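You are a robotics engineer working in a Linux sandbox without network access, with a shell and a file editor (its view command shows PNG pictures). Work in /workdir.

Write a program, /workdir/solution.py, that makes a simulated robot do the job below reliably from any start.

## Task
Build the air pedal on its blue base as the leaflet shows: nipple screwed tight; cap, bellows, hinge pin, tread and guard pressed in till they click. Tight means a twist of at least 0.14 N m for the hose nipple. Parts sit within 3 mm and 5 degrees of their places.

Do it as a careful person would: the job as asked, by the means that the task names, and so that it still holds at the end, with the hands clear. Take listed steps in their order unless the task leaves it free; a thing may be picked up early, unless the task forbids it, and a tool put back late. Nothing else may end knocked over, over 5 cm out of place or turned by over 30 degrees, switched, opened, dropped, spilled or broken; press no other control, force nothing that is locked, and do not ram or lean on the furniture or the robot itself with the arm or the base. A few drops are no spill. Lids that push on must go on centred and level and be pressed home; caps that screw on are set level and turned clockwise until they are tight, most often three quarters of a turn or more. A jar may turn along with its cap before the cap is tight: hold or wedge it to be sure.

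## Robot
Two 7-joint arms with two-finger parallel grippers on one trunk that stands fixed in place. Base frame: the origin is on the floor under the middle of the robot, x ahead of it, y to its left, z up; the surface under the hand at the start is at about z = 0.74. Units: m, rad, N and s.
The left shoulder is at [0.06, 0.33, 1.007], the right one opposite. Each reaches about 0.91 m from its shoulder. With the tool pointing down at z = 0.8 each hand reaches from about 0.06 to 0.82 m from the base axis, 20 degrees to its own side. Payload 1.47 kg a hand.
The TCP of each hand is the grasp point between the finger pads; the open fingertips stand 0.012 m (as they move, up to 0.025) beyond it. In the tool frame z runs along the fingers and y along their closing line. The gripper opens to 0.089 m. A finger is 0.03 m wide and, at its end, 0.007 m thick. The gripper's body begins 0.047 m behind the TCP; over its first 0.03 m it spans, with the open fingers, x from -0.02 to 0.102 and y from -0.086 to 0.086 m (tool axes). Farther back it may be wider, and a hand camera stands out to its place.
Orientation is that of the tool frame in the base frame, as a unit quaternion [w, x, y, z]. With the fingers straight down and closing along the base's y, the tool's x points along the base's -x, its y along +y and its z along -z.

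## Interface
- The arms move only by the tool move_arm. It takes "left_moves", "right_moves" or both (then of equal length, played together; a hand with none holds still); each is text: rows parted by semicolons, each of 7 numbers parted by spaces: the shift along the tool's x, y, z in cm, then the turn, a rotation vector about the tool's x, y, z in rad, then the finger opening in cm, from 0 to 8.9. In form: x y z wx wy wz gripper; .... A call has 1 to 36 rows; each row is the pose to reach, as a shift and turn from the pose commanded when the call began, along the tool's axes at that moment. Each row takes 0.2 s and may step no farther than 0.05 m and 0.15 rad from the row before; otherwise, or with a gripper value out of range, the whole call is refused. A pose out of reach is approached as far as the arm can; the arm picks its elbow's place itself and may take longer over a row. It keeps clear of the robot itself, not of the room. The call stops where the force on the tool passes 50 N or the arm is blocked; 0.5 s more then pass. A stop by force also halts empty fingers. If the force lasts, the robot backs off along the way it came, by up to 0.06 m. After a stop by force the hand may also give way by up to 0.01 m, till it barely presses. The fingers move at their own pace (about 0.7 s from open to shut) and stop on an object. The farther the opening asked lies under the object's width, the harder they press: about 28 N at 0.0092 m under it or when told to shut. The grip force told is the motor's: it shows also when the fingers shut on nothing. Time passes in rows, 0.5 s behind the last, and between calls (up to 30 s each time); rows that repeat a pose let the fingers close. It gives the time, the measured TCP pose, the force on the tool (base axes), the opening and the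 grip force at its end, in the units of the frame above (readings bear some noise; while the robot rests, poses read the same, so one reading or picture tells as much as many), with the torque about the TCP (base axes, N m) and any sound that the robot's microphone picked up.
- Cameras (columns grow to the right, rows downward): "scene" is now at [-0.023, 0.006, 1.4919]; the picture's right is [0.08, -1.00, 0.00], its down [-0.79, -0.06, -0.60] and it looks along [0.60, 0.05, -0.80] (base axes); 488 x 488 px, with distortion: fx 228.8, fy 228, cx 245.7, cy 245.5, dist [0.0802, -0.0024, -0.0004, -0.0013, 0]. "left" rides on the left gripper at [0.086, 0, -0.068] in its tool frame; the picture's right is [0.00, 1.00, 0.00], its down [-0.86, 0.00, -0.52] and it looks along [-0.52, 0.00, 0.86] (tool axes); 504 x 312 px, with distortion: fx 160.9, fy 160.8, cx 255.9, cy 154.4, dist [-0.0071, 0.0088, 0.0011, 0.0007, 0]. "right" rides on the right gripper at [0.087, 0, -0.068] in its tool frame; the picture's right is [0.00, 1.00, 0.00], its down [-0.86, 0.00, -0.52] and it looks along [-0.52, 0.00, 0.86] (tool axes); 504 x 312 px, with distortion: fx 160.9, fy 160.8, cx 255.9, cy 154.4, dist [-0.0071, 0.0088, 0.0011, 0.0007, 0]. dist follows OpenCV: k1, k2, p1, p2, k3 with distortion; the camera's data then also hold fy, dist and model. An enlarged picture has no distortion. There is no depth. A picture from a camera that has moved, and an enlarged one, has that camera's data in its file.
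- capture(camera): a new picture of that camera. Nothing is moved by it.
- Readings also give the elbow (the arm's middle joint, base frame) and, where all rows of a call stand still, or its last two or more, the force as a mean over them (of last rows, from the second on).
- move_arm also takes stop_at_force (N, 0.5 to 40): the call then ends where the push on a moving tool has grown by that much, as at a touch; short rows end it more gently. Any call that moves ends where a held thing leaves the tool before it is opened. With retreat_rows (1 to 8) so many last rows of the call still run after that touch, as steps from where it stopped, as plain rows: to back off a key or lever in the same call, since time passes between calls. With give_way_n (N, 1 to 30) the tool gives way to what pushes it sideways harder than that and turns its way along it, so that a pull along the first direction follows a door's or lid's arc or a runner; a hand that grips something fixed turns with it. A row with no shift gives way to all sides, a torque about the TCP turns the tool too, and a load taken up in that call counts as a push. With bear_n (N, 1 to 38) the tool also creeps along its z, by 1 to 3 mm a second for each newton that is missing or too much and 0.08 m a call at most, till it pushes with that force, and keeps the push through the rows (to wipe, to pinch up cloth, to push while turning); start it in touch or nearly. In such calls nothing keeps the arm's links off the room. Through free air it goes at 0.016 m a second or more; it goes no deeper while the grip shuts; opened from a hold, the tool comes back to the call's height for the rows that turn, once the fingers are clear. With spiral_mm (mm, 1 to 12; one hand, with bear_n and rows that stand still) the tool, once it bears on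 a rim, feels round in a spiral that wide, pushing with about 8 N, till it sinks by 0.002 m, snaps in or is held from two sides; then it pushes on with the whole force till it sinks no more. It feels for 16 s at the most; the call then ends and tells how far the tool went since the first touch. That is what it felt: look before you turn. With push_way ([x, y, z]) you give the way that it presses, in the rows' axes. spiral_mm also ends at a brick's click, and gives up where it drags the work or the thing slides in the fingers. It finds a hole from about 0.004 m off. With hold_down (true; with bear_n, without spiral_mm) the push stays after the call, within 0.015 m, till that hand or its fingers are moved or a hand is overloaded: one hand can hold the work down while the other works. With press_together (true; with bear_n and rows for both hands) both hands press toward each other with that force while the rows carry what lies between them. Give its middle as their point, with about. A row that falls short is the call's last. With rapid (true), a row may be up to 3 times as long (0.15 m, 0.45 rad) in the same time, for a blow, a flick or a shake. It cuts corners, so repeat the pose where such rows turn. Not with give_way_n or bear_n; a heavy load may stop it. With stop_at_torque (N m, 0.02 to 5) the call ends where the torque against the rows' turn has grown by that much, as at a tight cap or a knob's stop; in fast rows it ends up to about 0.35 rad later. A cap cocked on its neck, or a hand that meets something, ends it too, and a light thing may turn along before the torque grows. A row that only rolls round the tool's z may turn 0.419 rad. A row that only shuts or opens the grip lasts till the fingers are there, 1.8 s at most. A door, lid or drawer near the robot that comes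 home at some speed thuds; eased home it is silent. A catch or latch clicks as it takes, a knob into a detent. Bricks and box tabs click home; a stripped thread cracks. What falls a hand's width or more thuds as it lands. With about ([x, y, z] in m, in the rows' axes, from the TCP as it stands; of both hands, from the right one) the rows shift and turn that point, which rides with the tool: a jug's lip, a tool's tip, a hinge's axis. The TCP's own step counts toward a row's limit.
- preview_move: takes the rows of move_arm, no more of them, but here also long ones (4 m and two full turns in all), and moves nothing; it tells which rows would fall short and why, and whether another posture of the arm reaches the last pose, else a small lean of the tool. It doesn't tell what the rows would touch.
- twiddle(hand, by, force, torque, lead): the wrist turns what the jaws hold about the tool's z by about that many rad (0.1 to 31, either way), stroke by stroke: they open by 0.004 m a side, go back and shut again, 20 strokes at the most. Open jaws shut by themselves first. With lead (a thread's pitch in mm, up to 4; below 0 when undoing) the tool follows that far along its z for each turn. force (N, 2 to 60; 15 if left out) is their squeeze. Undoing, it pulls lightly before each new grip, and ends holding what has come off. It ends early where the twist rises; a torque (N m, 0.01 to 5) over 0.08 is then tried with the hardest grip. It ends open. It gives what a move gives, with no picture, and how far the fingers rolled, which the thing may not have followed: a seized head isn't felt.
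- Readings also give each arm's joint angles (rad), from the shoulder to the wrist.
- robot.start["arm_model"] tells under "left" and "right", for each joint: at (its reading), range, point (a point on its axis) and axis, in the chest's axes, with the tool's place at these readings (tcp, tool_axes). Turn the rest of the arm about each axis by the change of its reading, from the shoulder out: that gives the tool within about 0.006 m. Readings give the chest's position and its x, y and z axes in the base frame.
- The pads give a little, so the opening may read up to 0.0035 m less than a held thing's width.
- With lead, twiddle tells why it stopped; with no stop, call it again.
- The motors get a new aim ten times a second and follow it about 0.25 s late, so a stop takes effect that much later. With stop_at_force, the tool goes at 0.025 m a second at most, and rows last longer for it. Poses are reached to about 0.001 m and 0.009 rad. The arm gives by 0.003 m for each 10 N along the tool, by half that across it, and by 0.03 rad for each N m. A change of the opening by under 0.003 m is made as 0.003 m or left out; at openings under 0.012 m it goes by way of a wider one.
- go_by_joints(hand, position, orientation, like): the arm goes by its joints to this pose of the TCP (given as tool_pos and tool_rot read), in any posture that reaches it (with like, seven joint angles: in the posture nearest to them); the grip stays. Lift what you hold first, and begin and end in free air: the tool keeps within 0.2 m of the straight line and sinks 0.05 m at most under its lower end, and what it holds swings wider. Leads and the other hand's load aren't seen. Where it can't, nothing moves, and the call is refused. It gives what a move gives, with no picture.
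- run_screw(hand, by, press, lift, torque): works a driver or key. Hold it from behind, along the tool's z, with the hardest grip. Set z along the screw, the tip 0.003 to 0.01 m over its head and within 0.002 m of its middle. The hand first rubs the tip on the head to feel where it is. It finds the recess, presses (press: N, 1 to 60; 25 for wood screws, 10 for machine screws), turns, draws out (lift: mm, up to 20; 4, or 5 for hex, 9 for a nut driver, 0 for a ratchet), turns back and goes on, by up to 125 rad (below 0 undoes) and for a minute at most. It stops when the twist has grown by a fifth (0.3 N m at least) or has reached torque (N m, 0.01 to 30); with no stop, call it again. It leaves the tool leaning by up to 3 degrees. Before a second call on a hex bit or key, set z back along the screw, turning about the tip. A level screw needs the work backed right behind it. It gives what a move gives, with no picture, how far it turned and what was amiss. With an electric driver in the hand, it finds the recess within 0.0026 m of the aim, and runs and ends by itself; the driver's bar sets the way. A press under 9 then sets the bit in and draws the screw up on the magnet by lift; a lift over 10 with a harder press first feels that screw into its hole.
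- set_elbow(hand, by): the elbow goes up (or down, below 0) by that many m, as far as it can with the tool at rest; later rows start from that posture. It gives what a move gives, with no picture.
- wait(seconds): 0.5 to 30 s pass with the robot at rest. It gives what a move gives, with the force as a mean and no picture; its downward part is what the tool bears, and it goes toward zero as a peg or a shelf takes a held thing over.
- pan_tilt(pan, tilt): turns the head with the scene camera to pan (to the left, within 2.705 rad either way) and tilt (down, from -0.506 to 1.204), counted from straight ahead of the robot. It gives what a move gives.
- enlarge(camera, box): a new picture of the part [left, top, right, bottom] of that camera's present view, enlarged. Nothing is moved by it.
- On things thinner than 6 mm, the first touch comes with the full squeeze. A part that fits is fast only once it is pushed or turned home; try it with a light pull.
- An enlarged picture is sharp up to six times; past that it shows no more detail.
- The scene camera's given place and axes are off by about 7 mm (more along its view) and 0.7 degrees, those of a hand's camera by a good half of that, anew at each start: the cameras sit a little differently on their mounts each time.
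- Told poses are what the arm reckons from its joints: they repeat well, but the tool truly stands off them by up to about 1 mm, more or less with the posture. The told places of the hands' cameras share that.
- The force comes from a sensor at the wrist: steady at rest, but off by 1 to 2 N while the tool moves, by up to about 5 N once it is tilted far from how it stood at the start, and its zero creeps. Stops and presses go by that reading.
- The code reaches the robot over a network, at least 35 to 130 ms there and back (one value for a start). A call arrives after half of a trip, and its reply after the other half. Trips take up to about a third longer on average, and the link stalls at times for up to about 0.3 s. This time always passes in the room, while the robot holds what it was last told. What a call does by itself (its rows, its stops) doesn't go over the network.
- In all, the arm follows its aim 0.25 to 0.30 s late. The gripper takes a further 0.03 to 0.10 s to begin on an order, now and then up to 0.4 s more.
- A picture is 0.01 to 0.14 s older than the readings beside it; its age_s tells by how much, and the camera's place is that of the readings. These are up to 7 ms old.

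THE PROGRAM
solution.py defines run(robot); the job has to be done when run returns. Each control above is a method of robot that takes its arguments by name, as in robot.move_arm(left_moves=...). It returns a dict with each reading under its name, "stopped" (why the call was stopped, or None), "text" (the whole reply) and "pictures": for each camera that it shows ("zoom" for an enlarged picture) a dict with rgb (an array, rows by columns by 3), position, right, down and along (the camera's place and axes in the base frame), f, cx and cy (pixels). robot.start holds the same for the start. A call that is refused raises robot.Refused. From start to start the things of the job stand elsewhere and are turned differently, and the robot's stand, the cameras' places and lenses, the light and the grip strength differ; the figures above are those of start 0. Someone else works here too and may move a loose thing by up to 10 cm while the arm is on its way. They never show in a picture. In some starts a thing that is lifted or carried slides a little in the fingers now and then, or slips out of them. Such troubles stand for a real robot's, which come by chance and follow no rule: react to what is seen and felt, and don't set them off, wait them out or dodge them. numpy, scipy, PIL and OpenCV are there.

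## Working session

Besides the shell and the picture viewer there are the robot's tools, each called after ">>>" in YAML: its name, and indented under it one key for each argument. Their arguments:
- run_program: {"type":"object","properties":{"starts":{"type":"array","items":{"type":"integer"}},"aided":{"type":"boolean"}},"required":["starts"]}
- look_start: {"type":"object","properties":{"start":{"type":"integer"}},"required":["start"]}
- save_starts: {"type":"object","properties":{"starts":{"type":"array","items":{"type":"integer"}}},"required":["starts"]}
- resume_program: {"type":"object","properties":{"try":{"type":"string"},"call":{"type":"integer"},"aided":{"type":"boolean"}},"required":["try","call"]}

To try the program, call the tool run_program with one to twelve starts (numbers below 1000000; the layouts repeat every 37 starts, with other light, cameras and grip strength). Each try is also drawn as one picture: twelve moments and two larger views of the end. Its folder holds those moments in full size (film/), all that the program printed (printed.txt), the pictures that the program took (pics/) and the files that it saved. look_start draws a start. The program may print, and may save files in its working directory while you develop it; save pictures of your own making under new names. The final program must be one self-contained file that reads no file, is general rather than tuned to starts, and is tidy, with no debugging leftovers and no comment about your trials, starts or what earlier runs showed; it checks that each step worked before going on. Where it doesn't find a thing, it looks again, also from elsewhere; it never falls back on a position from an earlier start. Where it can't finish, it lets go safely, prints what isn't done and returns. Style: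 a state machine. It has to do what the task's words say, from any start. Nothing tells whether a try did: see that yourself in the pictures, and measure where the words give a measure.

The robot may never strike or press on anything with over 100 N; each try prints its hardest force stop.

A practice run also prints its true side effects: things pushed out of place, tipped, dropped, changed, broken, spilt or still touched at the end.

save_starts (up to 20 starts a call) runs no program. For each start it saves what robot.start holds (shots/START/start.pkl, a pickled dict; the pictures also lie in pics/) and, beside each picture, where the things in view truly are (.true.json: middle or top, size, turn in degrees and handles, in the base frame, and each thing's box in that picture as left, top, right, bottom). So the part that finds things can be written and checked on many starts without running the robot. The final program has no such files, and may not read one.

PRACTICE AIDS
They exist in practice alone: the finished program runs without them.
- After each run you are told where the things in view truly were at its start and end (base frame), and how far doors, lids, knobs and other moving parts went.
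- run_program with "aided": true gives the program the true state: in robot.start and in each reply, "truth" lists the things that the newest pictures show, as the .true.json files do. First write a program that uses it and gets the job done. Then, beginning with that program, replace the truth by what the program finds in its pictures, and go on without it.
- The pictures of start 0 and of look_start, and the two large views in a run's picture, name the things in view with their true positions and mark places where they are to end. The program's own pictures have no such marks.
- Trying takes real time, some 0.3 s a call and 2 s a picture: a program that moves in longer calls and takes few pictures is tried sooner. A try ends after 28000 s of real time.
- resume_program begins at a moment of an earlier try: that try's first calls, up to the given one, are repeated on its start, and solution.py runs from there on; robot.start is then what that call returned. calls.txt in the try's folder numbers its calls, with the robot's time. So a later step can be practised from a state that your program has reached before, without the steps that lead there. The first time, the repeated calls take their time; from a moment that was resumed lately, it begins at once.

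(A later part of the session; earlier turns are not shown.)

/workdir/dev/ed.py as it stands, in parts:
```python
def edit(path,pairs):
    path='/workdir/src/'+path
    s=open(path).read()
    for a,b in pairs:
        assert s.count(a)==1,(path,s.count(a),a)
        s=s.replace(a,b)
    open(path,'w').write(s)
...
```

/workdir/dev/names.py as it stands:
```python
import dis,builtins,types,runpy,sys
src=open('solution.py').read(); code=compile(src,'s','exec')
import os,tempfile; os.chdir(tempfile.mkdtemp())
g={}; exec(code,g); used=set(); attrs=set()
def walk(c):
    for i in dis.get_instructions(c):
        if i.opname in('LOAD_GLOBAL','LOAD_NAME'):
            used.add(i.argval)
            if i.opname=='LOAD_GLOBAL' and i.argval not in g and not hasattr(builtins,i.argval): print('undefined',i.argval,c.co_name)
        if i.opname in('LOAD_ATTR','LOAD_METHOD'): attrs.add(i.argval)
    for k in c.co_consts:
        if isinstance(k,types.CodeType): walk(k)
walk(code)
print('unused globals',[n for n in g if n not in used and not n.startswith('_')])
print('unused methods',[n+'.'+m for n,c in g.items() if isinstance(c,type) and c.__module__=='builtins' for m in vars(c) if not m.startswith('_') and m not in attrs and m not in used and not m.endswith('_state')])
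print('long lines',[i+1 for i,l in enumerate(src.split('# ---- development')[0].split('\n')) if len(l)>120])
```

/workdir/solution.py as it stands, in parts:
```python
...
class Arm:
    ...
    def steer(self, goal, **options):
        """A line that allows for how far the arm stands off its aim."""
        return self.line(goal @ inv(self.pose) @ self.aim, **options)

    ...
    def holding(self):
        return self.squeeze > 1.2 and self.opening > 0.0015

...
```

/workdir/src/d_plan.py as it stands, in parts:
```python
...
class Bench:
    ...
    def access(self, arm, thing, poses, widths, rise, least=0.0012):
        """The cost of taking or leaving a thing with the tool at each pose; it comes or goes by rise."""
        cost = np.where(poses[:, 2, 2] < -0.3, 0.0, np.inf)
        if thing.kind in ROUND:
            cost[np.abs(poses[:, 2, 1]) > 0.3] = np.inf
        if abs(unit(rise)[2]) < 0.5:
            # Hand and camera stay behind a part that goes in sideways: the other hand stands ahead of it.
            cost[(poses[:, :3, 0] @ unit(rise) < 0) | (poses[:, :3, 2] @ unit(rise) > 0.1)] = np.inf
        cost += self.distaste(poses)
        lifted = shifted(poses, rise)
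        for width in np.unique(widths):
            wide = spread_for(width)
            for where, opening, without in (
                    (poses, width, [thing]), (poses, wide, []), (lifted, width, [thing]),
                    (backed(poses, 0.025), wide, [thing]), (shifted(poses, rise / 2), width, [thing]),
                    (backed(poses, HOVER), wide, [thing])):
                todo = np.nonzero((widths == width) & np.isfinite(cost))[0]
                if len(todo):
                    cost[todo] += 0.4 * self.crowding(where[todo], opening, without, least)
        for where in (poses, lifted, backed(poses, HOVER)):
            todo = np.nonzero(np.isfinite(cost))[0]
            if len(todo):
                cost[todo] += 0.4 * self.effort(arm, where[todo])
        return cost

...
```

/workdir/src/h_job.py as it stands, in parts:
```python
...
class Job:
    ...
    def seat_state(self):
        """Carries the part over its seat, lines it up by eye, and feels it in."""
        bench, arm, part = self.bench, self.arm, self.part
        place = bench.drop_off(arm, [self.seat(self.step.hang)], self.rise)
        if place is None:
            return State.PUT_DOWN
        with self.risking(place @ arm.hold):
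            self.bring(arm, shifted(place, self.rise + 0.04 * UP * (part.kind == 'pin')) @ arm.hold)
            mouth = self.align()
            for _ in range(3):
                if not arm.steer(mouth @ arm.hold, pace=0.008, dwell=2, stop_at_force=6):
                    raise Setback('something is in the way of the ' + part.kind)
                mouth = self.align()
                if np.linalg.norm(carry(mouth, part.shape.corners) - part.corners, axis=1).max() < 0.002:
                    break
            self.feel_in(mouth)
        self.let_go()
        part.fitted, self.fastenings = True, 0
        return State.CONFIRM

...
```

```bash
cd /workdir && cat src/a_geom.py src/b_shapes.py
```

```text
import collections
import contextlib
import copy
import enum
import functools
import itertools

import cv2
import numpy as np
from scipy.spatial import ConvexHull
from scipy.spatial.transform import Rotation

MM = 0.001
UP = np.array([0.0, 0.0, 1.0])
rad = np.radians


# ----------------------------------------------------------------------------
# Rigid motions (4 x 4 matrices) and convex solids
# ----------------------------------------------------------------------------

def rot(w):
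    return Rotation.from_rotvec(w).as_matrix()


def rotvec(R):
    return Rotation.from_matrix(R).as_rotvec()


def rot_x(a):
    c, s = np.cos(a), np.sin(a)
    return np.array([[1, 0, 0], [0, c, -s], [0, s, c]])


def rot_y(a):
    c, s = np.cos(a), np.sin(a)
    return np.array([[c, 0, s], [0, 1, 0], [-s, 0, c]])


def rot_z(a):
    c, s = np.cos(a), np.sin(a)
    return np.array([[c, -s, 0], [s, c, 0], [0, 0, 1]])


def frame(p=(0, 0, 0), R=None):
    T = np.eye(4)
    T[:3, 3] = p
    if R is not None:
        T[:3, :3] = R
    return T


def inv(T):
    return frame(-T[:3, :3].T @ T[:3, 3], T[:3, :3].T)


def carry(T, points):
    return np.asarray(points, float) @ T[:3, :3].T + T[:3, 3]


def shifted(T, d):
    T = T.copy()
    T[..., :3, 3] += d
    return T


def turned(T, w, centre):
    """T turned by the rotation vector w about a point, both in the outer frame."""
    R = rot(w)
    return frame(centre + R @ (T[:3, 3] - centre), R @ T[:3, :3])


def unit(v):
    v = np.asarray(v, float)
    return v / (np.linalg.norm(v, axis=-1, keepdims=True) + 1e-12)


def heading(v):
    return np.arctan2(v[1], v[0])


def wrap(a):
    return (a + np.pi) % (2 * np.pi) - np.pi


def angle(u, v):
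    return np.arccos(np.clip(unit(u) @ unit(v), -1, 1))


def swing(u, v):
    """The shortest rotation vector that takes direction u to direction v."""
    return unit(np.cross(u, v)) * angle(u, v)


class Solid:
    """A convex body given by its corners in mm. drawn: 2 all edges show, 1 its outline, 0 none."""

    def __init__(self, corners, drawn=2):
        self.corners = np.asarray(corners, float) * MM
        self.drawn = drawn
        hull = ConvexHull(self.corners)
        eq = hull.equations
        self.planes = eq[np.unique(np.round(eq * [1, 1, 1, 100], 4) + 0.0, axis=0, return_index=True)[1]]
        i, k = np.nonzero(hull.neighbors > np.arange(len(eq))[:, None])
        j = hull.neighbors[i, k]
        bend = np.sum(eq[i, :3] * eq[j, :3], axis=1)
        i, j, k, bend = (a[bend < 0.9999] for a in (i, j, k, bend))
        self.edges = np.stack([hull.simplices[i, (k + 1) % 3], hull.simplices[i, (k + 2) % 3]], 1)
        self.sides = np.stack([eq[i, :3], eq[j, :3]], 1)
        self.sharp = bend < 0.85
        self.middle = (self.corners.min(0) + self.corners.max(0)) / 2
        self.half = self.corners.max(0) - self.middle
        self.radius = np.linalg.norm(self.corners - self.middle, axis=1).max()

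    def gap(self, points, within):
        """How far points (3 x n) lie outside: never overstated, and closely reckoned if under within."""
        gap = np.linalg.norm(np.maximum(np.abs(points - self.middle[:, None]) - self.half[:, None], 0), axis=0)
        near = np.nonzero(gap < within)[0]
        faces = (np.ascontiguousarray(self.planes[:, :3]) @ points[:, near] + self.planes[:, 3:]).max(0)
        gap[near] = np.where(faces > 0, np.maximum(gap[near], faces), faces)
        return gap

    def hides(self, points, eye, skin=0.00015):
        a = points @ self.planes[:, :3].T + self.planes[:, 3] + skin
        b = self.planes[:, :3] @ eye + self.planes[:, 3] + skin
        t = a / np.where(np.abs(a - b) < 1e-12, 1e-12, a - b)
        enter = np.where(a > 0, np.where(b > 0, 9.0, t), 0.0).max(1)
        leave = np.where((a <= 0) & (b > 0), t, 1.0).min(1)
        return enter < leave


class Mark:
    """A closed line (mm) on a face with the given normal, such as the rim of a hole."""

    def __init__(self, corners, normal):
        self.corners = np.asarray(corners, float) * MM
        n = len(self.corners)
        self.edges = np.stack([np.arange(n), (np.arange(n) + 1) % n], 1)
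        self.normal = np.asarray(normal, float)


def ring(r, level, at=(0, 0), axis=2, n=32):
    t = (np.arange(n) + 0.5) * 2 * np.pi / n
    return np.insert(np.stack([at[0] + r * np.cos(t), at[1] + r * np.sin(t)], 1), axis, level, axis=1)


def lathe(profile, at=(0, 0), axis=2, n=32, drawn=2):
    return Solid(np.vstack([ring(r, level, at, axis, n) for r, level in profile]), drawn)


def prism(outline, low, high, axis=2, drawn=2):
    outline = np.asarray(outline, float)
    return Solid(np.vstack([np.insert(outline, axis, level, axis=1) for level in (low, high)]), drawn)


def block(x, y, z, drawn=2):
    return Solid(list(itertools.product(x, y, z)), drawn)


def arc(at, r, start, end, n=6):
    t = rad(np.linspace(start, end, n))
    return np.stack([at[0] + r * np.cos(t), at[1] + r * np.sin(t)], 1)


class Shape:
    """A rigid thing: convex solids, and marks on their faces."""

    def __init__(self, solids, marks=()):
        self.solids, self.marks = list(solids), list(marks)
        self.corners = np.vstack([s.corners for s in self.solids + self.marks])
        self.middle = (self.corners.min(0) + self.corners.max(0)) / 2
        self.radius = np.linalg.norm(self.corners - self.middle, axis=1).max()

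    def rim(self):
        """Points along the edges, some 5 mm apart."""
        ends = np.vstack([solid.corners[solid.edges] for solid in self.solids])
        points = np.vstack([np.linspace(a, b, int(np.linalg.norm(b - a) / 0.005) + 2) for a, b in ends])
        return points[np.unique(np.round(points / 0.004), axis=0, return_index=True)[1]]

    def gap(self, points, within=np.inf):
        points = np.ascontiguousarray(np.transpose(points))
        return np.min([s.gap(points, within) for s in self.solids], axis=0)

    def hides(self, points, eye):
        hidden = np.zeros(len(points), bool)
        ray = unit(points - eye)
        for s in self.solids:
            near = ~hidden & (np.linalg.norm(np.cross(ray, s.middle - eye), axis=1) < s.radius)
            if near.any():
                hidden[near] = s.hides(points[near], eye)
        return hidden

    def seen_edges(self, eye):
        """Corner pairs of the edges that face the eye, and for outline edges their outward side."""
        pairs, outward, first = [], [], 0
        for s in self.solids:
            if s.drawn:
                ray = unit(eye - s.corners[s.edges[:, 0]])
                facing = np.einsum('eij,ej->ei', s.sides, ray)
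                outline = (facing[:, 0] > 0) != (facing[:, 1] > 0)
                keep = outline | ((facing > 0.05).all(1) & s.sharp & (s.drawn == 2))
                pairs.append(s.edges[keep] + first)
                outward.append((s.sides.sum(1) * outline[:, None])[keep])
            first += len(s.corners)
        for m in self.marks:
            if unit(eye - m.corners.mean(0)) @ m.normal > 0.2:
                pairs.append(m.edges + first)
                outward.append(np.zeros((len(m.edges), 3)))
            first += len(m.corners)
        return np.vstack(pairs), np.vstack(outward)


# ----------------------------------------------------------------------------
# Pictures
# ----------------------------------------------------------------------------

class View:
    """A picture with its camera. mount: the camera's error in its own axes (shift, turn)."""

    def __init__(self, data, mount=None):
        self.rgb = np.asarray(data['rgb'])
        self.height, self.width = self.rgb.shape[:2]
        axes = np.array([data['right'], data['down'], data['along']], float).T
        u, _, vt = np.linalg.svd(axes)
        self.told = frame(data['position'], u @ vt)
        self.f = float(data['f'])
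        self.centre = np.array([data['cx'], data['cy']], float)
        self.hand = None
        self.remount(np.zeros(6) if mount is None else mount)
        self.smooth = cv2.GaussianBlur(self.rgb.astype(np.float32), (0, 0), 0.8)

    def remount(self, mount):
        self.pose = self.told @ frame(mount[:3], rot(mount[3:6]))
        self.eye = self.pose[:3, 3]

    def depth(self, points):
        return (np.asarray(points) - self.eye) @ self.pose[:3, 2]

    def project(self, points):
        q = (np.asarray(points) - self.eye) @ self.pose[:3, :3]
        return q[..., :2] / np.maximum(q[..., 2:], 1e-3) * self.f + self.centre - 0.5

    def rays(self, pixels):
        xy = (np.asarray(pixels, float) + 0.5 - self.centre) / self.f
        return np.concatenate([xy, np.ones_like(xy[..., :1])], -1) @ self.pose[:3, :3].T

    def on_level(self, pixels, z):
        d = self.rays(pixels)
        return self.eye + d * ((z - self.eye[2]) / np.minimum(d[..., 2:], -1e-3))

    def inside(self, pixels, margin=0):
        size = np.array([self.width, self.height])
        return ((pixels >= margin) & (pixels <= size - 1 - margin)).all(-1)

    def sample(self, image, pixels):
        p = np.asarray(pixels, np.float32)
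        flat = p.reshape(len(p), -1, 2)
        out = cv2.remap(image, flat[..., 0], flat[..., 1], cv2.INTER_LINEAR, borderMode=cv2.BORDER_REPLICATE)
        return out.reshape(p.shape[:-1] + image.shape[2:])


class Outline:
    """Points along the edges of a shape that a view should show."""

    def __init__(self, view, shape, pose, covers=(), spacing=5.0):
        eye = carry(inv(pose), view.eye)
        pairs, outward = shape.seen_edges(eye)
        ends = view.project(carry(pose, shape.corners))[pairs]
        length = np.minimum(np.linalg.norm(ends[:, 1] - ends[:, 0], axis=1), 2000)
        total = np.cumsum(length)
        marks = np.arange(spacing / 2, total[-1], spacing)
        k = np.searchsorted(total, marks)
        self.pairs, self.share = pairs[k], (1 - (total[k] - marks) / length[k])[:, None]
        self.outward = outward[k]
        along = unit(ends[k, 1] - ends[k, 0])
        self.normals = along[:, ::-1] * [1, -1]
        self.points = self.on(shape.corners)
        world = carry(pose, self.points)
        self.pixels = view.project(world)
        self.keep(view.inside(self.pixels, 4) & (view.depth(world) > 0.02))
        self.keep(~shape.hides(self.points, eye))
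        for other, T in covers:
            back = inv(T)
            self.keep(~other.hides(carry(back @ pose, self.points), carry(back, view.eye)))
        beyond = view.project(carry(pose, self.points + 0.0002 * self.outward)) - self.pixels
        self.normals[np.sum(beyond * self.normals, 1) < 0] *= -1

    def on(self, corners):
        return corners[self.pairs[:, 0]] * (1 - self.share) + corners[self.pairs[:, 1]] * self.share

    def keep(self, which):
        for name in ('pairs', 'share', 'outward', 'normals', 'points', 'pixels'):
            setattr(self, name, getattr(self, name)[which])

    def slopes(self, view, reach):
        """The steps in colour along each point's normal, out to reach (pixels) and one more, and where they peak."""
        steps = np.arange(-reach - 2, reach + 3)
        along = self.normals[:, ::-1] * [1, -1]
        grid = (self.pixels[:, None, None] + steps[None, :, None, None] * self.normals[:, None, None]
                + np.array([-1.5, 0, 1.5])[None, None, :, None] * along[:, None, None])
        colour = view.sample(view.smooth, grid).mean(2) if len(grid) else np.zeros((0, len(steps), 3))
        slope = np.linalg.norm(colour[:, 2:] - colour[:, :-2], axis=2) / 2
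        mid = slope[:, 1:-1]
        return slope, (mid >= slope[:, :-2]) & (mid >= slope[:, 2:])

    def search(self, view, reach):
        """Finds the nearest strong colour step across each point: sets found (pixels) and weight."""
        whole = int(np.ceil(reach))
        slope, peak = self.slopes(view, whole)
        steps = np.arange(-whole, whole + 1)
        score = peak * np.sqrt(np.minimum(slope[:, 1:-1], 25)) * np.exp(-0.5 * (steps / (0.7 * reach)) ** 2)
        k, rows = score.argmax(1), np.arange(len(score))
        a, b, c = slope[rows, k], slope[rows, k + 1], slope[rows, k + 2]
        offset = steps[k] + np.clip(0.5 * (a - c) / np.minimum(a - 2 * b + c, -1e-6), -0.5, 0.5)
        self.found = self.pixels + offset[:, None] * self.normals
        self.weight = strength(b) * peak[rows, k]


def strength(slope):
    return np.clip((slope - 2.5) / 8, 0, 1)


def derivative(function, x):
    value = function(x)
    return value, np.stack([(function(x + 1e-5 * e) - value) / 1e-5 for e in np.eye(len(x))], 1)


def anneal(edges, J, spread):
    """The x that puts most points on edges. Each row of edges runs along a point's normal; J @ x moves the points."""
    reach, random = edges.shape[1] // 2, np.random.default_rng(0)
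    rows, steps = np.arange(len(J)), np.arange(-reach, reach + 1)
    best, stray = np.zeros((1, J.shape[1])), reach / 2
    for blur in np.geomspace(max(1.0, reach / 7), 1.0, 4):
        stiffness = J.T @ J * (3 / len(J) / stray ** 2) + np.diag(np.power(spread, -2.0))
        scatter = random.standard_normal((1800, J.shape[1])) @ np.linalg.inv(np.linalg.cholesky(stiffness))
        tries = np.vstack([best, best[np.arange(1800) % len(best)] + scatter])
        shifts = steps[np.abs(steps) < 2.5 * blur]
        near = np.max([np.roll(edges, k, 1) * np.exp(-0.5 * (k / blur) ** 2) for k in shifts], 0)
        near[:, [0, -1]] = 0
        score = near[rows, np.clip(np.rint(tries @ J.T).astype(int) + reach, 0, 2 * reach)].mean(1)
        best, stray = tries[np.argsort(0.008 * np.sum((tries / spread) ** 2, 1) - score)[:25]], blur
    return best[0]


def solve(residuals, x, weight, scale, spread):
    """A robust Gauss-Newton step from x, with a Gaussian prior about zero."""
    r, J = derivative(residuals, x)
    step, stiff = np.zeros(len(x)), 1 / np.asarray(spread, float) ** 2
    for _ in range(3):
        w = weight / (1 + ((r + J @ step) / scale) ** 2) ** 2 / max(1.0, scale) ** 2
        H = J.T @ (J * w[:, None]) + np.diag(stiff)
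        step = -np.linalg.solve(H, J.T @ (w * r) + stiff * x)
    return x + step


# ----------------------------------------------------------------------------
# What the things look like (mm, each in its own frame)
# ----------------------------------------------------------------------------

SIDES = (1, -1)
BOSS, STUD, POST, SLOT, HINGE = (79, 0), (-29, 0), (14, 13), (26, 48), (-74, 32)
PEG_HOLES = (29.3, 85.3)


def mirrored(half):
    return np.vstack([half, np.asarray(half) * [1, -1]])


def oblong(x, y, z):
    return [(x[0], y[0], z), (x[1], y[0], z), (x[1], y[1], z), (x[0], y[1], z)]


def base_shape():
    """Origin under the middle of the plate, x toward the boss."""
    def plate(inset, z):
        half = np.vstack([arc((-87, 48), 12 - inset, 90, 180), arc((49, 48), 12 - inset, 50, 90, 4),
                          arc((79.5, 0), 19.5 - inset, 4, 48)])
        return np.insert(mirrored(half), 2, z, axis=1)

    solids = [Solid(np.vstack([plate(0, 2), plate(0, 10), plate(1, 11)]), 1),
              lathe([(6, 11), (6, 18.5), (4.5, 20)], STUD, drawn=1), lathe([(11.9, 11), (11.9, 23)], BOSS),
              lathe([(8, -38), (8, -36)], HINGE, axis=1)]
    marks = [Mark(ring(4.55, 23, BOSS), UP), Mark(ring(5.3, -38, HINGE, axis=1), (0, -1, 0))]
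    for s in SIDES:
        solids += [lathe([(5, 11), (5, 25), (3, 27)], (POST[0], s * POST[1]), drawn=1),
                   block((-4, 56), (s * 41.5, s * 54.5), (11, 25)),
                   prism([(-87, 11), (-61, 11), (-63, 38), (-69, 42), (-79, 42), (-85, 38)], s * 30, s * 36, axis=1),
                   prism([(s * 30, 42), (s * 36, 42), (s * 36, 47)], -79, -69, axis=0)]
        solids += [prism([(-74, 11), (-74, 13.5), (x, 27.3), (x, 11)], s * 21, s * 29.8, axis=1) for x in (-88, -60)]
        marks.append(Mark(oblong((-1.5, 53.5), (s * 44, s * 52), 25), UP))
    return Shape(solids, marks)


def treadle_shape():
    """Origin in the middle of the hinge axis, x toward the toe."""
    solids = [block((0, 114.4), (-28.9, 28.9), (8.5, 11.7), drawn=1),
              block((111.9, 114.4), (-28.4, 28.4), (-13, 8.5), drawn=1)]
    marks = [Mark(ring(4.2, 11.7, (x, 0)), UP) for x in PEG_HOLES]
    for s in SIDES:
        solids += [lathe([(13.1, s * 25.3), (13.1, s * 28.7)], axis=1),
                   block((12, 112), (s * 25.5, s * 28.7), (1, 8.5), drawn=1)]
        marks.append(Mark(ring(5, s * 28.7, axis=1), (0, s, 0)))
    return Shape(solids, marks)


def guard_shape():
    """Origin between the feet, z toward the roof, y from leg to leg."""
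    solids = [block((-25, 25), (-40, 40), (92, 95))]
    for s in SIDES:
        solids += [block((-25, 25), (s * 46.5, s * 49.5), (0, 85.5)),
                   prism([(s * 49.5, 85.5), (s * 40, 95), (s * 38.7, 92), (s * 46.5, 84.2)], -25, 25, axis=0)]
    return Shape(solids)


# The round parts have z along their axis, and up once they are fitted.
SHAPES = {
    'base': base_shape(),
    'nipple': Shape([lathe([(3, -9), (4, -8), (4, 0)], drawn=1),
                     lathe([(11, 0), (12.2, 1.3), (12.2, 10.7), (11, 12)], drawn=1),
                     lathe([(3.8, 12), (3.8, 22.5), (2.7, 26)], drawn=1)]),
    'cap': Shape([lathe([(7.4, 0), (7.4, 16.8), (4.5, 18.8)], drawn=1)]),
    'bellows': Shape([lathe([(19, 0), (22, 4), (22, 22), (17, 29)], drawn=1)], [Mark(ring(17, 29), UP)]),
    'spring': Shape([lathe([(8.3, 0), (8.3, 29.5)], drawn=1)], [Mark(ring(5.7, 0), -UP), Mark(ring(5.7, 29.5), UP)]),
    'treadle': treadle_shape(),
    'pin': Shape([lathe([(8.7, 0), (8.7, 15.3)], n=8), lathe([(2.2, -78.4), (3.6, -75.6), (3.6, 0)], drawn=1)]),
    'tread': Shape([block((-43.7, 43.7), (-23.8, 23.8), (2.8, 10.5), drawn=1)]
                   + [lathe([(3, 0), (4, 2.8)], (s * 28, 0), n=8, drawn=0) for s in SIDES]),
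    'guard': guard_shape(),
    'board': Shape([block((-75, 75), (-55, 55), (0, 9)), lathe([(4, 9), (4, 21)], (-47, 32)),
                    lathe([(4, 9), (4, 21)], (-2, 32)), lathe([(9, 9), (9, 21)], (48, 30))]),
    'rest': Shape([block((-50, 50), (-34, 34), (0, 8))]
                  + [block((-39, 39), (s * 9, s * 17), (8, 16)) for s in SIDES]),
    'leaflet': Shape([prism([(0, 0), (3, 0), (137, 265), (134, 265)], -210, 210, axis=1, drawn=1),
                      prism([(6, 0), (193, 0), (130, 250)], -208, 208, axis=1, drawn=0)]),
}

WIDEST = 0.089


def tip_length(opening):
    """How far the fingertips stand beyond the TCP; they swing on links 55 mm long."""
    return np.sqrt(0.055 ** 2 - (opening / 2 - 0.009) ** 2) - 0.030


def finger_joints(opening):
    """Where a finger's tip, its knuckle and the far end of its outer link are (y, z in the tool frame, mm)."""
    tip, share = np.array([opening / 2, tip_length(opening)]) / MM, opening / WIDEST
    return tip, tip + (10, -45), np.array([45 + 34 * share, -38 - 28 * share])


@functools.lru_cache(16)
def hand_shape(opening):
    """The hand as its own camera sees it."""
    tip, knuckle, elbow = finger_joints(opening)
    finger = tip + [(-0.3, 0.7), (9, 0.7), (16, -17), (18, -45), (-0.3, -45)]
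    links = np.array([knuckle + (-8, 8), knuckle + (8, 8), elbow + (4, -2), (elbow[0], -80), (4, -80), (4, -55)])
    return Shape([prism(outline * [s, 1], -half, half, axis=0) for outline, half in ((finger, 16), (links, 9))
                  for s in SIDES] + [block((-22, 22), (-50, 50), (-150, -47))])


def hand_balls(opening):
    """Balls (x, y, z, radius, in the tool frame) that cover the hand."""
    (half, tip), knuckle, elbow = finger_joints(opening)
    finger = list(itertools.product((-14.5, -7, 0, 7, 14.5), (half + 1, half + 5),
                                    tip - np.array([1, 6, 12, 19, 26, 32, 38]), [1]))
    finger += itertools.product((-5, 5), [half + 9.5], tip - np.array([10, 18, 26, 34]), [3])
    finger += itertools.product((-9, 0, 9), [half + 10], tip - np.array([43, 50]), [7])
    finger += [(0, *(knuckle + t * (elbow - knuckle)), 11) for t in (0.33, 0.67, 1)]
    balls = finger + [(x, -y, z, r) for x, y, z, r in finger]
    for z in (-56, -70, -88, -110, -135):
        depth = np.interp(z, (-155, -47), (30, 13))
        balls += itertools.product((-depth, depth), (-44, -29, -15, 0, 15, 29, 44), [z], [12])
    balls += itertools.product((83, 103), (-7, 7), (-70, -91), [12])
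    balls += [(70, 0, -97, 13), (52, 0, -109, 13), (0, 0, -165, 48), (0, 0, -205, 50), (0, 0, -247, 55)]
    return np.array(balls, float) * MM
```

```bash
cd /workdir && cat src/e_camera.py src/f_sight.py src/g_survey.py
```

```text
# ----------------------------------------------------------------------------
# The cameras
# ----------------------------------------------------------------------------

class Camera:
    """The scene camera, or the one that rides on an arm. mount is its error, once that is known."""

    def __init__(self, robot, name, data, arm=None):
        self.robot, self.name, self.arm = robot, name, arm
        self.mount = np.zeros(6)
        self.whole = View(data)
        self.seat = inv(arm.pose) @ self.whole.told if arm else None

    def look(self, points, margin=0.012):
        """An enlarged picture that shows the points and a margin (m) round them."""
        whole = self.whole
        if self.arm:
            whole.told = self.arm.pose @ self.seat
        whole.remount(self.mount)
        size = np.array([whole.width, whole.height])
        pixels = whole.project(points)
        pad = margin * whole.f / max(np.median(whole.depth(points)), 0.05)
        low, high = np.clip(pixels.min(0) - pad, 0, size), np.clip(pixels.max(0) + pad, 0, size)
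        half = size / 2 * np.clip(((high - low) / size).max(), 1 / 6, 1)
        centre = np.clip((low + high) / 2, half, size - half)
        box = np.round(np.r_[centre - half, centre + half]).astype(int).tolist()
        view = View(self.robot.enlarge(camera=self.name, box=box)['pictures']['zoom'], self.mount)
        view.hand = (view.told @ inv(self.seat), self.arm.opening) if self.arm else None
        return view


# ----------------------------------------------------------------------------
# Finding things in pictures
# ----------------------------------------------------------------------------

# Each paint against the table's wood: log of red/green, of blue/green and of brightness; then their spreads.
PAINTS = {
    'wood': ((0, 0, -0.1), (0.08, 0.15, 0.35)),
    'brown': ((0.16, 0.1, -0.55), (0.08, 0.15, 0.35)),
    'blue': ((-0.62, 0.92, -0.7), (0.25, 0.22, 0.7)),
    'red': ((1.0, 0.3, -0.6), (0.35, 0.25, 0.6)),
    'green': ((-1.0, -0.1, -0.8), (0.4, 0.3, 0.7)),
    'yellow': ((0.08, -1.05, -0.3), (0.13, 0.4, 0.6)),
    'pale': ((-0.23, 0.46, 0.15), (0.1, 0.15, 0.45)),
    'black': ((-0.2, 0.42, -1.4), (0.13, 0.2, 0.45)),
}
PAINT_OF = {'base': 'blue', 'nipple': 'yellow', 'cap': 'red', 'bellows': 'black', 'spring': 'green', 'pin': 'red',
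            'treadle': 'pale', 'tread': 'black', 'guard': 'yellow', 'board': 'brown', 'rest': 'brown',
            'leaflet': 'pale'}


@functools.lru_cache(8)
def paint_maps(view):
    """For each paint, how likely each pixel is to show it."""
    r, g, b = np.log(view.smooth + 4).transpose(2, 0, 1)
    tint = np.stack([r - g, b - g, np.log(view.smooth.mean(2) + 4)], -1)
    woody = (np.abs(tint[..., 0] - 0.16) < 0.2) & (np.abs(tint[..., 1] + 0.42) < 0.27)
    woody &= view.smooth[..., 0] < 252
    woody &= tint[..., 2] >= np.median(tint[woody][:, 2] if woody.any() else 0)
    tint -= np.median(tint[woody], 0) if woody.mean() > 0.01 else (0.2, -0.42, 5.0)
    odds = {}
    for name, (mean, spread) in PAINTS.items():
        miss = np.sum(((tint - np.float32(mean)) / np.float32(spread)) ** 2, -1)
        odds[name] = (1 + miss / 6) ** -5
    total = sum(odds.values())
    return {name: chance / total for name, chance in odds.items()}


@functools.lru_cache(4)
def unribbed(view):
    """A view in which black things show no pattern."""
    plain = copy.copy(view)
    plain.smooth = view.smooth * np.maximum(0, 1 - 1.5 * paint_maps(view)['black'][..., None])
    return plain


def cap_signs(view, pose):
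    """What speaks for a cap's being this way round: a dark hole in one end, a groove near the other."""
    eye = carry(inv(pose), view.eye)
    side = np.degrees(heading(eye))

    def tone(points):
        return view.sample(view.smooth, view.project(carry(pose, points * MM))[None])[0].sum(1) + 1
    wall = np.array([tone(np.insert(arc((0, 0), 7.4, side - 40, side + 40, 15), 2, z, axis=1)).mean()
                     for z in np.arange(12.6, 15.9, 0.2)])
    groove = np.max(1 - wall[4:-4] / np.minimum(wall[:-8], wall[8:]))
    hole = 1 - np.percentile(tone(np.vstack([ring(r, 0) for r in (1, 2.5, 4)])), 15) / np.median(tone(ring(6.3, 0)))
    return groove + 0.5 * (hole - 0.28) * (unit(eye)[2] < -0.15)


def silhouette(view, solids, pose, size=None, scale=1.0, corner=(0, 0)):
    """The pixels that solids cover, in a picture that is shrunk by scale and begins at corner."""
    mask = np.zeros(size or (view.height, view.width), np.uint8)
    for solid in solids:
        pixels = (view.project(carry(pose, solid.corners)) + 0.5) * scale - 0.5 - corner
        cv2.fillConvexPoly(mask, cv2.convexHull(np.int32(np.clip(pixels, -9e3, 9e3) * 16)), 1, shift=4)
    return mask


def painted(kind):
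    return SHAPES[kind].solids[:1] if kind == 'pin' else SHAPES[kind].solids


def covers_in(view, others):
    """What may hide a thing in a view: the other things, and the hand that carries the camera."""
    covers = [(t.shape, t.pose) for t in others]
    return covers + [(hand_shape(round(view.hand[1], 3)), view.hand[0])] if view.hand else covers


def paint_of(view, kind, known=()):
    """Where a view shows the paint of a kind, other than on things that are known."""
    paint = paint_maps(view)[PAINT_OF[kind]].copy()
    alike = [t for t in known if t.kind == 'leaflet' or PAINT_OF[t.kind] == PAINT_OF[kind]]
    for shape, pose in covers_in(view, alike):
        paint[cv2.dilate(silhouette(view, shape.solids, pose), np.ones((3, 3))) > 0] = 0
    return paint


class Search:
    """A view made ready for sliding the outline of one kind of thing across it."""

    def __init__(self, view, kind, place, known=()):
        self.view, self.kind, self.shape = view, kind, SHAPES[kind]
        self.pixel = view.depth(place) / view.f
        self.scale = min(1.0, 26 * self.pixel / self.shape.radius)
        shrunk = functools.partial(cv2.resize, dsize=None, fx=self.scale, fy=self.scale, interpolation=cv2.INTER_AREA)
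        tone = shrunk(np.log((unribbed(view) if kind == 'tread' else view).smooth + 30))
        gx, gy = (cv2.Sobel(tone, cv2.CV_32F, dx, 1 - dx) / 8 for dx in (1, 0))
        xx, xy, yy = (np.sum(a * b, 2) for a, b in ((gx, gx), (gx, gy), (gy, gy)))
        lines = cv2.GaussianBlur(np.dstack([xx - yy, 2 * xy]) / (xx + yy + 0.003)[..., None], (0, 0), 0.7)
        self.paint = shrunk(paint_of(view, kind, known))
        self.field = np.dstack([lines, self.paint])

    def spots(self, level, allowed):
        """The allowed places on a level at which most of the paint gathers."""
        size = self.shape.radius * self.scale / self.pixel
        pixels = np.indices(self.paint.shape)[::-1].transpose(1, 2, 0)
        places = self.view.on_level((pixels + 0.5) / self.scale - 0.5, level)
        gathered = cv2.GaussianBlur(self.paint * allowed(places), (0, 0), 0.55 * size)
        peaks = (gathered == cv2.dilate(gathered, np.ones((int(size) | 1,) * 2))) & (gathered > 0.06)
        return places[peaks][np.argsort(-gathered[peaks])]

    def slide(self, pose, reach):
        """The best score of a pose when it is slid up to reach along the table, and where."""
        view, steps = self.view, int(reach * self.scale / self.pixel) + 1
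        outline = Outline(view, self.shape, pose, covers_in(view, ()), 1 / self.scale)
        if len(outline.pixels) < 12:
            return -1.0, pose
        pixels = np.round((outline.pixels + 0.5) * self.scale - 0.5).astype(int)
        corner = pixels.min(0) - 4
        size = tuple(pixels.max(0)[::-1] + 5 - corner[::-1])
        template = np.zeros(size + (3,), np.float32)
        nx, ny = outline.normals.T
        np.add.at(template, tuple((pixels - corner).T[::-1]), np.c_[nx * nx - ny * ny, 2 * nx * ny, 0 * nx] / len(nx))
        inner = silhouette(view, painted(self.kind), pose, size, self.scale, corner)
        rim = cv2.dilate(inner, np.ones((7, 7))) - inner
        template[..., 2] = 0.7 * (inner / max(1, inner.sum()) - rim / max(1, rim.sum()))
        start = np.float32([[1, 0, steps - corner[0]], [0, 1, steps - corner[1]]])
        window = cv2.warpAffine(self.field, start, (size[1] + 2 * steps, size[0] + 2 * steps), flags=cv2.INTER_NEAREST)
        _, score, _, best = cv2.minMaxLoc(cv2.matchTemplate(window, template, cv2.TM_CCORR))
        middle = carry(pose, self.shape.middle)
        target = view.on_level(view.project(middle) + (np.array(best) - steps) / self.scale, middle[2])
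        return score, shifted(pose, target - middle)


def moved(pose, x, centre, axes):
    """A pose turned about a centre and shifted; x holds the shift and the turn in the given axes."""
    return shifted(turned(pose, axes @ x[3:6], centre), axes @ x[:3])


def misses(view, outline, pose):
    return np.sum((view.project(carry(pose, outline.points)) - outline.found) * outline.normals, 1)


Fit = collections.namedtuple('Fit', 'score pose')


def refine(views, kind, pose, spread, others=(), reach=0.004, axes=np.eye(3), pivot=None):
    """Moves a pose, by about spread, till its edges meet those in the views. The score tells how many do."""
    shape, x = SHAPES[kind], np.zeros(6)
    centre = carry(pose, shape.middle)
    pivot = centre if pivot is None else pivot
    near = [t for t in others if np.linalg.norm(t.middle - centre) < t.shape.radius + shape.radius + 0.06]
    pixel = min(view.depth(centre) / view.f for view in views)
    views = [unribbed(view) for view in views] if kind == 'tread' else views

    def residuals(x):
        return np.concatenate([misses(v, o, moved(pose, x, pivot, axes)) for v, o in zip(views, outlines)])
    for share in (1, 0.25, 0.18, 0.12, 0.08):
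        spacing = np.clip(shape.radius / pixel / 20, 1.5, 4)
        outlines = [Outline(view, shape, moved(pose, x, pivot, axes), covers_in(view, near), spacing) for view in views]
        if sum(len(outline.points) for outline in outlines) < 15:
            return Fit(0.0, pose)
        span = max(2.0, share * reach / pixel)
        if share == 1:
            edges = []
            for view, outline in zip(views, outlines):
                slope, peak = outline.slopes(view, int(span) + 2)
                edges.append(strength(slope[:, 1:-1]) * peak)
                outline.found = outline.pixels
            some = slice(None, None, len(np.vstack(edges)) // 300 + 1)
            x = anneal(np.vstack(edges)[some], derivative(residuals, x)[1][some], spread)
        else:
            for view, outline in zip(views, outlines):
                outline.search(view, span)
            weight = np.concatenate([outline.weight for outline in outlines])
            x = solve(residuals, x, weight / 4, max(1.0, 0.4 * span), spread)
    close = max(1.0, 0.0003 / pixel)
    return Fit(np.mean(weight / (1 + (residuals(x) / close) ** 2)), moved(pose, x, pivot, axes))


def calibrate(views, base, loose, sure=False):
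    """The error of a camera's mount, and the base's true pose, from views of the base."""
    shape, x = SHAPES['base'], np.zeros(12)
    firm = 1e-6 if sure else 1
    spread = np.r_[np.multiply(loose, (0.007, 0.007, 0.014, 0.012, 0.012, 0.012)),
                   0.02 * firm, 0.02 * firm, 1e-6, 1e-6, 1e-6, 0.05 * firm]
    guesses = []
    for view in views:
        view.remount(np.zeros(6))
        start = Search(view, 'base', base[:3, 3]).slide(base, 0.045)[1]
        guesses.append(refine([view], 'base', start, (0.01, 0.01, 0.01, 0.01, 0.01, 0.04), reach=0.009).pose)
    for reach in (2, 7, 5, 3, 2, 2):
        outlines = [Outline(view, shape, guess, covers_in(view, ()), 3) for view, guess in zip(views, guesses)]
        for view, outline in zip(views, outlines):
            outline.search(view, reach)

        def residuals(x):
            for view in views:
                view.remount(x[:6])
            pose = moved(base, x[6:], base[:3, 3], np.eye(3))
            return np.concatenate([misses(view, outline, pose) for view, outline in zip(views, outlines)])
        weight = np.concatenate([outline.weight for outline in outlines])
        for scale in (30, 4, 1):
            x = solve(residuals, x, weight / 4 * scale ** 2, scale, spread)
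        score = np.mean(weight / (1 + residuals(x) ** 2))
        guesses = [moved(base, x[6:], base[:3, 3], np.eye(3))] * len(views)
    return x[:6], Fit(score, guesses[0])


# ----------------------------------------------------------------------------
# Keeping track of the bench
# ----------------------------------------------------------------------------

LOOSE = ('board', 'rest', 'guard', 'treadle', 'tread', 'bellows', 'pin', 'nipple', 'cap', 'spring', 'spring')
LIKELY, SURE = 0.58, 0.85

# How far a pose may be off, in shift and in turn. That between the pads is given in the tool's axes.
FLAT = (0.004, 0.004, 0.0008, 0.006, 0.006, 0.1)
PROPPED = (0.006, 0.006, 0.005, 0.15, 0.15, 0.1)
IN_HAND = (0.0006, 0.001, 0.0006, 0.006, 0.012, 0.006)
SLID = (0.0012, 0.0012, 0.003, 0.05, 0.05, 0.05)
KNOWN = (0.0012, 0.0012, 0.001, 0.004, 0.004, 0.012)
SEATED = (0.002, 0.002, 0.002, 0.05, 0.05, 0.05)
HINGED = (0.0005, 0.0012, 0.0007, 0.005, 0.01, 0.01)

# Further ways in which a part may lie after a fall.
TUMBLES = {
    'nipple': [rot_y(rad(tilt)) @ on_side(0)[:3, :3] for tilt in (-42, 31.5)],
    'pin': [rot_y(rad(-3.3)) @ on_side(0)[:3, :3]],
    'cap': [rot_x(np.pi)],
    'bellows': [on_side(0)[:3, :3]],
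    'guard': [rot_x(np.pi / 2), rot_x(np.pi)],
    'treadle': [rot_x(np.pi / 2), rot_x(-np.pi / 2)],
}


def resting(kind, rests, step=15):
    """A thing in each of the rests with its middle over the origin, at headings a step (degrees) apart."""
    shape, poses = SHAPES[kind], []
    for rest in rests:
        centred = shifted(rest, -np.r_[carry(rest, shape.middle)[:2], carry(rest, shape.corners)[:, 2].min()])
        upright = abs(rest[2, 2]) > 0.9
        span = 360
        if kind in ('tread', 'rest', 'spring') or kind == 'guard' and upright:
            span = 180
        if kind in ROUND and upright:
            span = step
        poses += [frame(R=rot_z(yaw)) @ centred for yaw in rad(np.arange(0, span, step))]
    return poses


def headroom(kind, pose, others):
    """The distance from a part to the nearest thing that it could lean on; below 0 if they overlap."""
    shape, gaps = SHAPES[kind], [0.02]
    for other in others if kind in SEAT_OF else ():
        if np.linalg.norm(other.middle - carry(pose, shape.middle)) < other.shape.radius + shape.radius:
            across = inv(other.pose) @ pose
            gaps += [other.shape.gap(carry(across, shape.rim), 0.02).min(),
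                     shape.gap(carry(inv(across), other.shape.rim), 0.02).min()]
    return min(gaps)


def settled(view, kind, pose, others, give=0.0003):
    """A pose moved along the line of sight till it lies on the table or on what is under it."""
    sight = view.eye - carry(pose, SHAPES[kind].middle)
    lowest = carry(pose, SHAPES[kind].corners)[:, 2].min() - TABLE
    steps = [shifted(pose, sight / sight[2] * (rise - lowest)) for rise in np.arange(0, 0.05, 0.001)]
    return next((step for step in steps if headroom(kind, step, others) > -give), steps[0])


def lies_flat(kind, pose):
    """Whether a pose is one in which a thing rests on a level top."""
    rests = [rest[:3, :3] for rest in RESTS[kind]] + TUMBLES.get(kind, [])
    if kind in ROUND:
        return any(abs(np.arccos(np.clip(pose[2, 2], -1, 1)) - np.arccos(R[2, 2])) < 0.025 for R in rests)
    return any(angle(pose[2, :3], R[2]) < 0.025 for R in rests)


def leeway(kind, pose):
    raised = kind == 'tread' and pose[2, 3] > TABLE + 0.002
    return FLAT if lies_flat(kind, pose) and not raised else PROPPED


def match(search, guesses, reach, others, expected=None):
    """The best fit near any of the guesses. Its score counts paint and edges; an unexpected rest scores less."""
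    view, kind = search.view, search.kind
    slope = (RESTS[kind][0] if expected is None else expected)[2, 2]
    span = max(0.002, 0.1 * SHAPES[kind].radius)

    def judged(pose, spread, doubt):
        fit = refine([view], kind, pose, spread, others, span)
        doubt += 0.07 * (abs(fit.pose[2, 2] - slope) > 0.3) - (cap_signs(view, fit.pose) if kind == 'cap' else 0)
        return Fit((fit.score + search.slide(fit.pose, 0)[0]) / 2 - doubt, fit.pose)
    slid = sorted((search.slide(guess, reach) for guess in guesses), key=lambda found: -found[0])
    slid = slid[:3] + [found for found in slid[3:] if abs(found[1][2, 2] - slope) < 0.3][:1]
    starts = [pose for score, pose in slid if score > max(0.2, 0.8 * slid[0][0])]
    fits = [Fit(0.0, None)]
    for pose in starts + [pose @ on_head(17.5) for pose in starts[:2] if kind == 'cap']:
        low = settled(view, kind, pose, others, 0.003)
        if low[2, 3] > settled(view, kind, pose, ())[2, 3] + 0.002:
            low = settled(view, kind, pose, others)
        fits.append(judged(low, leeway(kind, low), 0))
    flat = best_of(fits)
    if flat.score and kind == 'tread':
        # It may lie on its rest, level or not, and hide most of that.
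        sight = view.eye - flat.pose[:3, 3]
        for rise in (0.006, 0.012):
            fit = judged(shifted(flat.pose, sight / sight[2] * (TABLE + rise - flat.pose[2, 3])), PROPPED, 0.1)
            fit = judged(fit.pose, np.multiply(PROPPED, 0.5), 0.1)
            fits += [fit] * bool(carry(fit.pose, SHAPES[kind].corners)[:, 2].min() > TABLE - 0.003)
    if flat.score and kind in SEAT_OF and (flat.score < SURE or headroom(kind, flat.pose, others) < 0.002):
        middle = carry(flat.pose, SHAPES[kind].middle)
        for lean in [0 * X] + [0.3 * rot_z(a) @ X for a in rad(np.arange(0, 360, 60))]:
            fit = judged(settled(view, kind, turned(flat.pose, lean, middle), others), PROPPED, 0.08)
            fits.append(judged(settled(view, kind, fit.pose, others, 0.001), np.multiply(PROPPED, 0.3), 0.08))
    return best_of(fits)


def best_of(fits):
    return max(fits, key=lambda fit: fit.score)


def hunt(view, kind, bench, others, count=4):
    """Fits for a kind of thing anywhere in a view, the best first."""
    poses, fits = resting(kind, RESTS[kind]), []
    level = TABLE + carry(poses[0], SHAPES[kind].middle)[2]
    centre = view.on_level((view.width / 2, view.height / 2), level)
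    reach = SHAPES[kind].radius * (1.1 if kind in ('pin', 'guard') else 0.6)
    for spot in Search(view, kind, centre, others).spots(level, bench.within)[:count]:
        search = Search(view, kind, spot, others)
        fits.append(Fit(*max((search.slide(shifted(pose, (*spot[:2], TABLE)), reach) for pose in poses),
                             key=lambda found: found[0])))
    return sorted((fit for fit in fits if fit.score > 0.2), key=lambda fit: -fit.score)


def seek(view, kind, pose, reach, others, known=True):
    """The best fit, however the thing may rest, within reach of where it was seen or guessed to be."""
    middle = carry(pose, SHAPES[kind].middle)
    floor = max(TABLE, carry(pose, SHAPES[kind].corners)[:, 2].min())
    search = Search(view, kind, middle, others)

    def around(rests):
        guesses = resting(kind, rests)
        spots = [view.on_level(view.project(middle), floor + carry(guess, SHAPES[kind].middle)[2]) for guess in guesses]
        return [shifted(guess, (*spot[:2], floor)) for guess, spot in zip(guesses, spots)]
    expected = pose if known else None
    fit = match(search, [pose] + around(RESTS[kind]), reach, others, expected)
    if kind == 'pin' and fit.score > LIKELY:
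        # It lies level on its board, and with its tip down on the table.
        if fit.pose[2, 3] > TABLE + 0.012:
            return fit
        fit = Fit(LIKELY, fit.pose)
    if kind in TUMBLES and fit.score < SURE:
        fit = best_of([fit, match(search, around([frame(R=R) for R in TUMBLES[kind]]), reach, others, expected)])
    return fit


def find(camera, view, kind, bench, left_at=()):
    """Looks closely for a thing where a hand has left it, and at the likely places in a view."""
    fit = Fit(0.0, None)
    for pose in [*left_at, *(rough.pose for rough in hunt(view, kind, bench, bench.things))]:
        close = camera.look(carry(pose, SHAPES[kind].corners), 0.025)
        fit = best_of([fit, seek(close, kind, pose, 0.012 + 0.2 * SHAPES[kind].radius, bench.things, False)])
        if fit.score > 0.75:
            break
    if fit.score < (0.45 if kind == 'rest' else LIKELY):
        return None
    bench.things.append(Thing(kind, fit.pose))
    return bench.things[-1]


def levelled(pose):
    return frame((*pose[:2, 3], TABLE), rot_z(heading(pose[:3, 0])))


def fix_base(view, bench, reach=0.03):
    """Brings the base's pose, and with it all that is fitted, into line with a view of the whole base."""
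    base, others = bench.base, bench.besides(bench.base)
    level = levelled(base.pose)
    fit = refine([view], 'base', level, FLAT, others, 0.007)
    if fit.score < 0.55:
        search = Search(view, 'base', base.middle)
        for yaw in (0, 0.12, -0.12):
            start = search.slide(turned(level, yaw * UP, base.middle), reach)[1]
            bench.move_base(start)
            fit = max(fit, refine([view], 'base', start, FLAT, others, 0.007), key=lambda f: f.score)
    bench.move_base(fit.pose if fit.score > 0.45 else level)
    if fit.score <= 0.45:
        raise Setback('the base is not where it was')


def trim_base(view, bench):
    """Trims the base's pose by the close view of a hand, unless that shows too little of it."""
    base, others = bench.base, bench.besides(bench.base)
    if len(Outline(view, base.shape, base.pose, covers_in(view, others)).points) > 70:
        fit = refine([view], 'base', levelled(base.pose), KNOWN, others, 0.005)
        if fit.score < 0.35:
            raise Setback('the base is not where it was')
        bench.move_base(fit.pose)


def fix_load(view, arm, bench):
    """Trims the hold of a hand by how its load shows in a view, so that the camera's own error drops out."""
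    thing, kind, others = arm.load, arm.load.kind, bench.besides(arm.load)
    pads = carry(arm.pose, (0, 0, tip_length(arm.opening) - 0.008))
    taken = arm.pose @ inv(arm.first_hold)
    width = (arm.opening + 0.0007) / arm.span if kind in SOFT else 1
    squash = arm.first_hold @ np.diag([1, width, 1, 1]) @ inv(arm.first_hold)
    spread = np.multiply(IN_HAND, (1, 1, 1, 1, 3 if kind == 'pin' else 1, 1))
    fit = refine([view], kind, taken @ squash, spread, others, 0.003, arm.pose[:3, :3], pads)
    if fit.score < 0.7 and angle(view.eye - pads, UP) > rad(30):
        slid = refine([view], kind, shifted(taken @ squash, -0.002 * UP), SLID, others, 0.007, pivot=pads)
        fit = best_of([fit, Fit(slid.score - 0.1, slid.pose)])
    thing.pose = like(kind, fit.pose @ np.linalg.inv(squash), taken) if fit.score > 0.5 else taken
    arm.hold = inv(thing.pose) @ arm.pose


class Survey:
    """Finds the things with the scene camera, and notices when they have been moved."""

    def __init__(self, camera, bench):
        self.camera, self.bench = camera, bench

    def wide(self):
        return self.camera.look([(x, y, TABLE) for x in (0.33, 1.0) for y in self.bench.sides], 0)

    def landmarks(self):
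        """Starts afresh with the base and the leaflet behind it."""
        bench = self.bench
        bench.things = []
        view = self.wide()
        bench.base = find(self.camera, view, 'base', bench)
        if not bench.base:
            raise Setback('the base is not in sight')
        bench.move_base(levelled(bench.base.pose))
        bench.fence(bench.base)
        guesses = [frame(bench.base.pose[:3, 3] + (0.17, -0.03, 0), rot_z(yaw)) for yaw in rad([-4, 0, 4])]
        leaflet = match(Search(view, 'leaflet', guesses[0][:3, 3]), guesses, 0.16, ())
        if leaflet.score > 0:
            bench.things.append(Thing('leaflet', leaflet.pose))

    def glimpse(self, view, thing):
        return Fit(*Search(view, thing.kind, thing.middle).slide(thing.pose, 0.012))

    def unmoved(self, view, thing):
        if not thing.glimpse:
            return False
        now, then = self.glimpse(view, thing), thing.glimpse
        return now.score > 0.75 * then.score and apart(now.pose, then.pose)[0] < 0.004

    def follow_base(self):
        bench = self.bench
        try:
            fix_base(self.camera.look(bench.base.corners, 0.03), bench)
        except Setback:
            fix_base(self.camera.look(bench.base.corners, 0.12), bench, 0.13)
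            fix_base(self.camera.look(bench.base.corners, 0.03), bench)

    def update(self):
        """Forgets the loose things that have moved, and looks for all that are missing."""
        bench = self.bench
        self.follow_base()
        view = self.wide()
        loose = [t for t in bench.all(*LOOSE) if not t.fitted]
        bench.forget(*[t for t in loose if not self.unmoved(view, t)])
        for k, kind in enumerate(LOOSE):
            if len(bench.all(kind)) < LOOSE[:k + 1].count(kind):
                left_at = [t.pose for t in loose if t.kind == kind and not t.glimpse]
                thing = find(self.camera, view, kind, bench, left_at)
                if thing:
                    thing.glimpse = self.glimpse(view, thing)
```

```bash
cd /workdir && python3 - <<'E'
import sys; sys.path.insert(0,'dev')
from ed import *
edit('d_plan.py',[("(poses, width, [thing]), (poses, wide, []), (lifted, width, [thing]),","(poses, width, [thing]), (poses, wide, [arm.load]), (lifted, width, [thing]),")])
edit('h_job.py',[("if not arm.steer(mouth @ arm.hold, pace=0.008, dwell=2, stop_at_force=6):","if not arm.steer(mouth @ arm.hold, pace=0.008, dwell=2, stop_at_force=6) and arm.holding():")])
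E
bash dev/mk.sh && python3 dev/names.py; wc solution.py; head -30 solution.py; cat dev/mk.sh
```

```text
unused globals ['run']
unused methods []
long lines []
  2200  13056 106647 solution.py
import collections
import contextlib
import copy
import enum
import functools
import itertools

import cv2
import numpy as np
from scipy.spatial import ConvexHull
from scipy.spatial.transform import Rotation

MM = 0.001
UP = np.array([0.0, 0.0, 1.0])
rad = np.radians


# ----------------------------------------------------------------------------
# Rigid motions (4 x 4 matrices) and convex solids
# ----------------------------------------------------------------------------

def rot(w):
    return Rotation.from_rotvec(w).as_matrix()


def rotvec(R):
    return Rotation.from_matrix(R).as_rotvec()


def rot_x(a):
#!/bin/bash
cat /workdir/src/[a-y]_*.py "$@" > /workdir/solution.py
```

```bash
cd /workdir && python3 - <<'E'
s=open('src/a_geom.py').read()
doc='''"""Builds the air pedal on its blue base, in the order of the leaflet.

The things are found by fitting their shapes to the cameras' pictures. Each part is taken with a hold that also suits
its seat, lined up by eye, felt in, fastened and checked. Job, at the end of the file, is the state machine."""

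'''
open('src/a_geom.py','w').write(doc+s)
E
bash dev/mk.sh && python3 dev/names.py && python3 -c "import solution" && cp solution.py dev/clean_v1.py
```

```text
unused globals ['run']
unused methods []
long lines []
```

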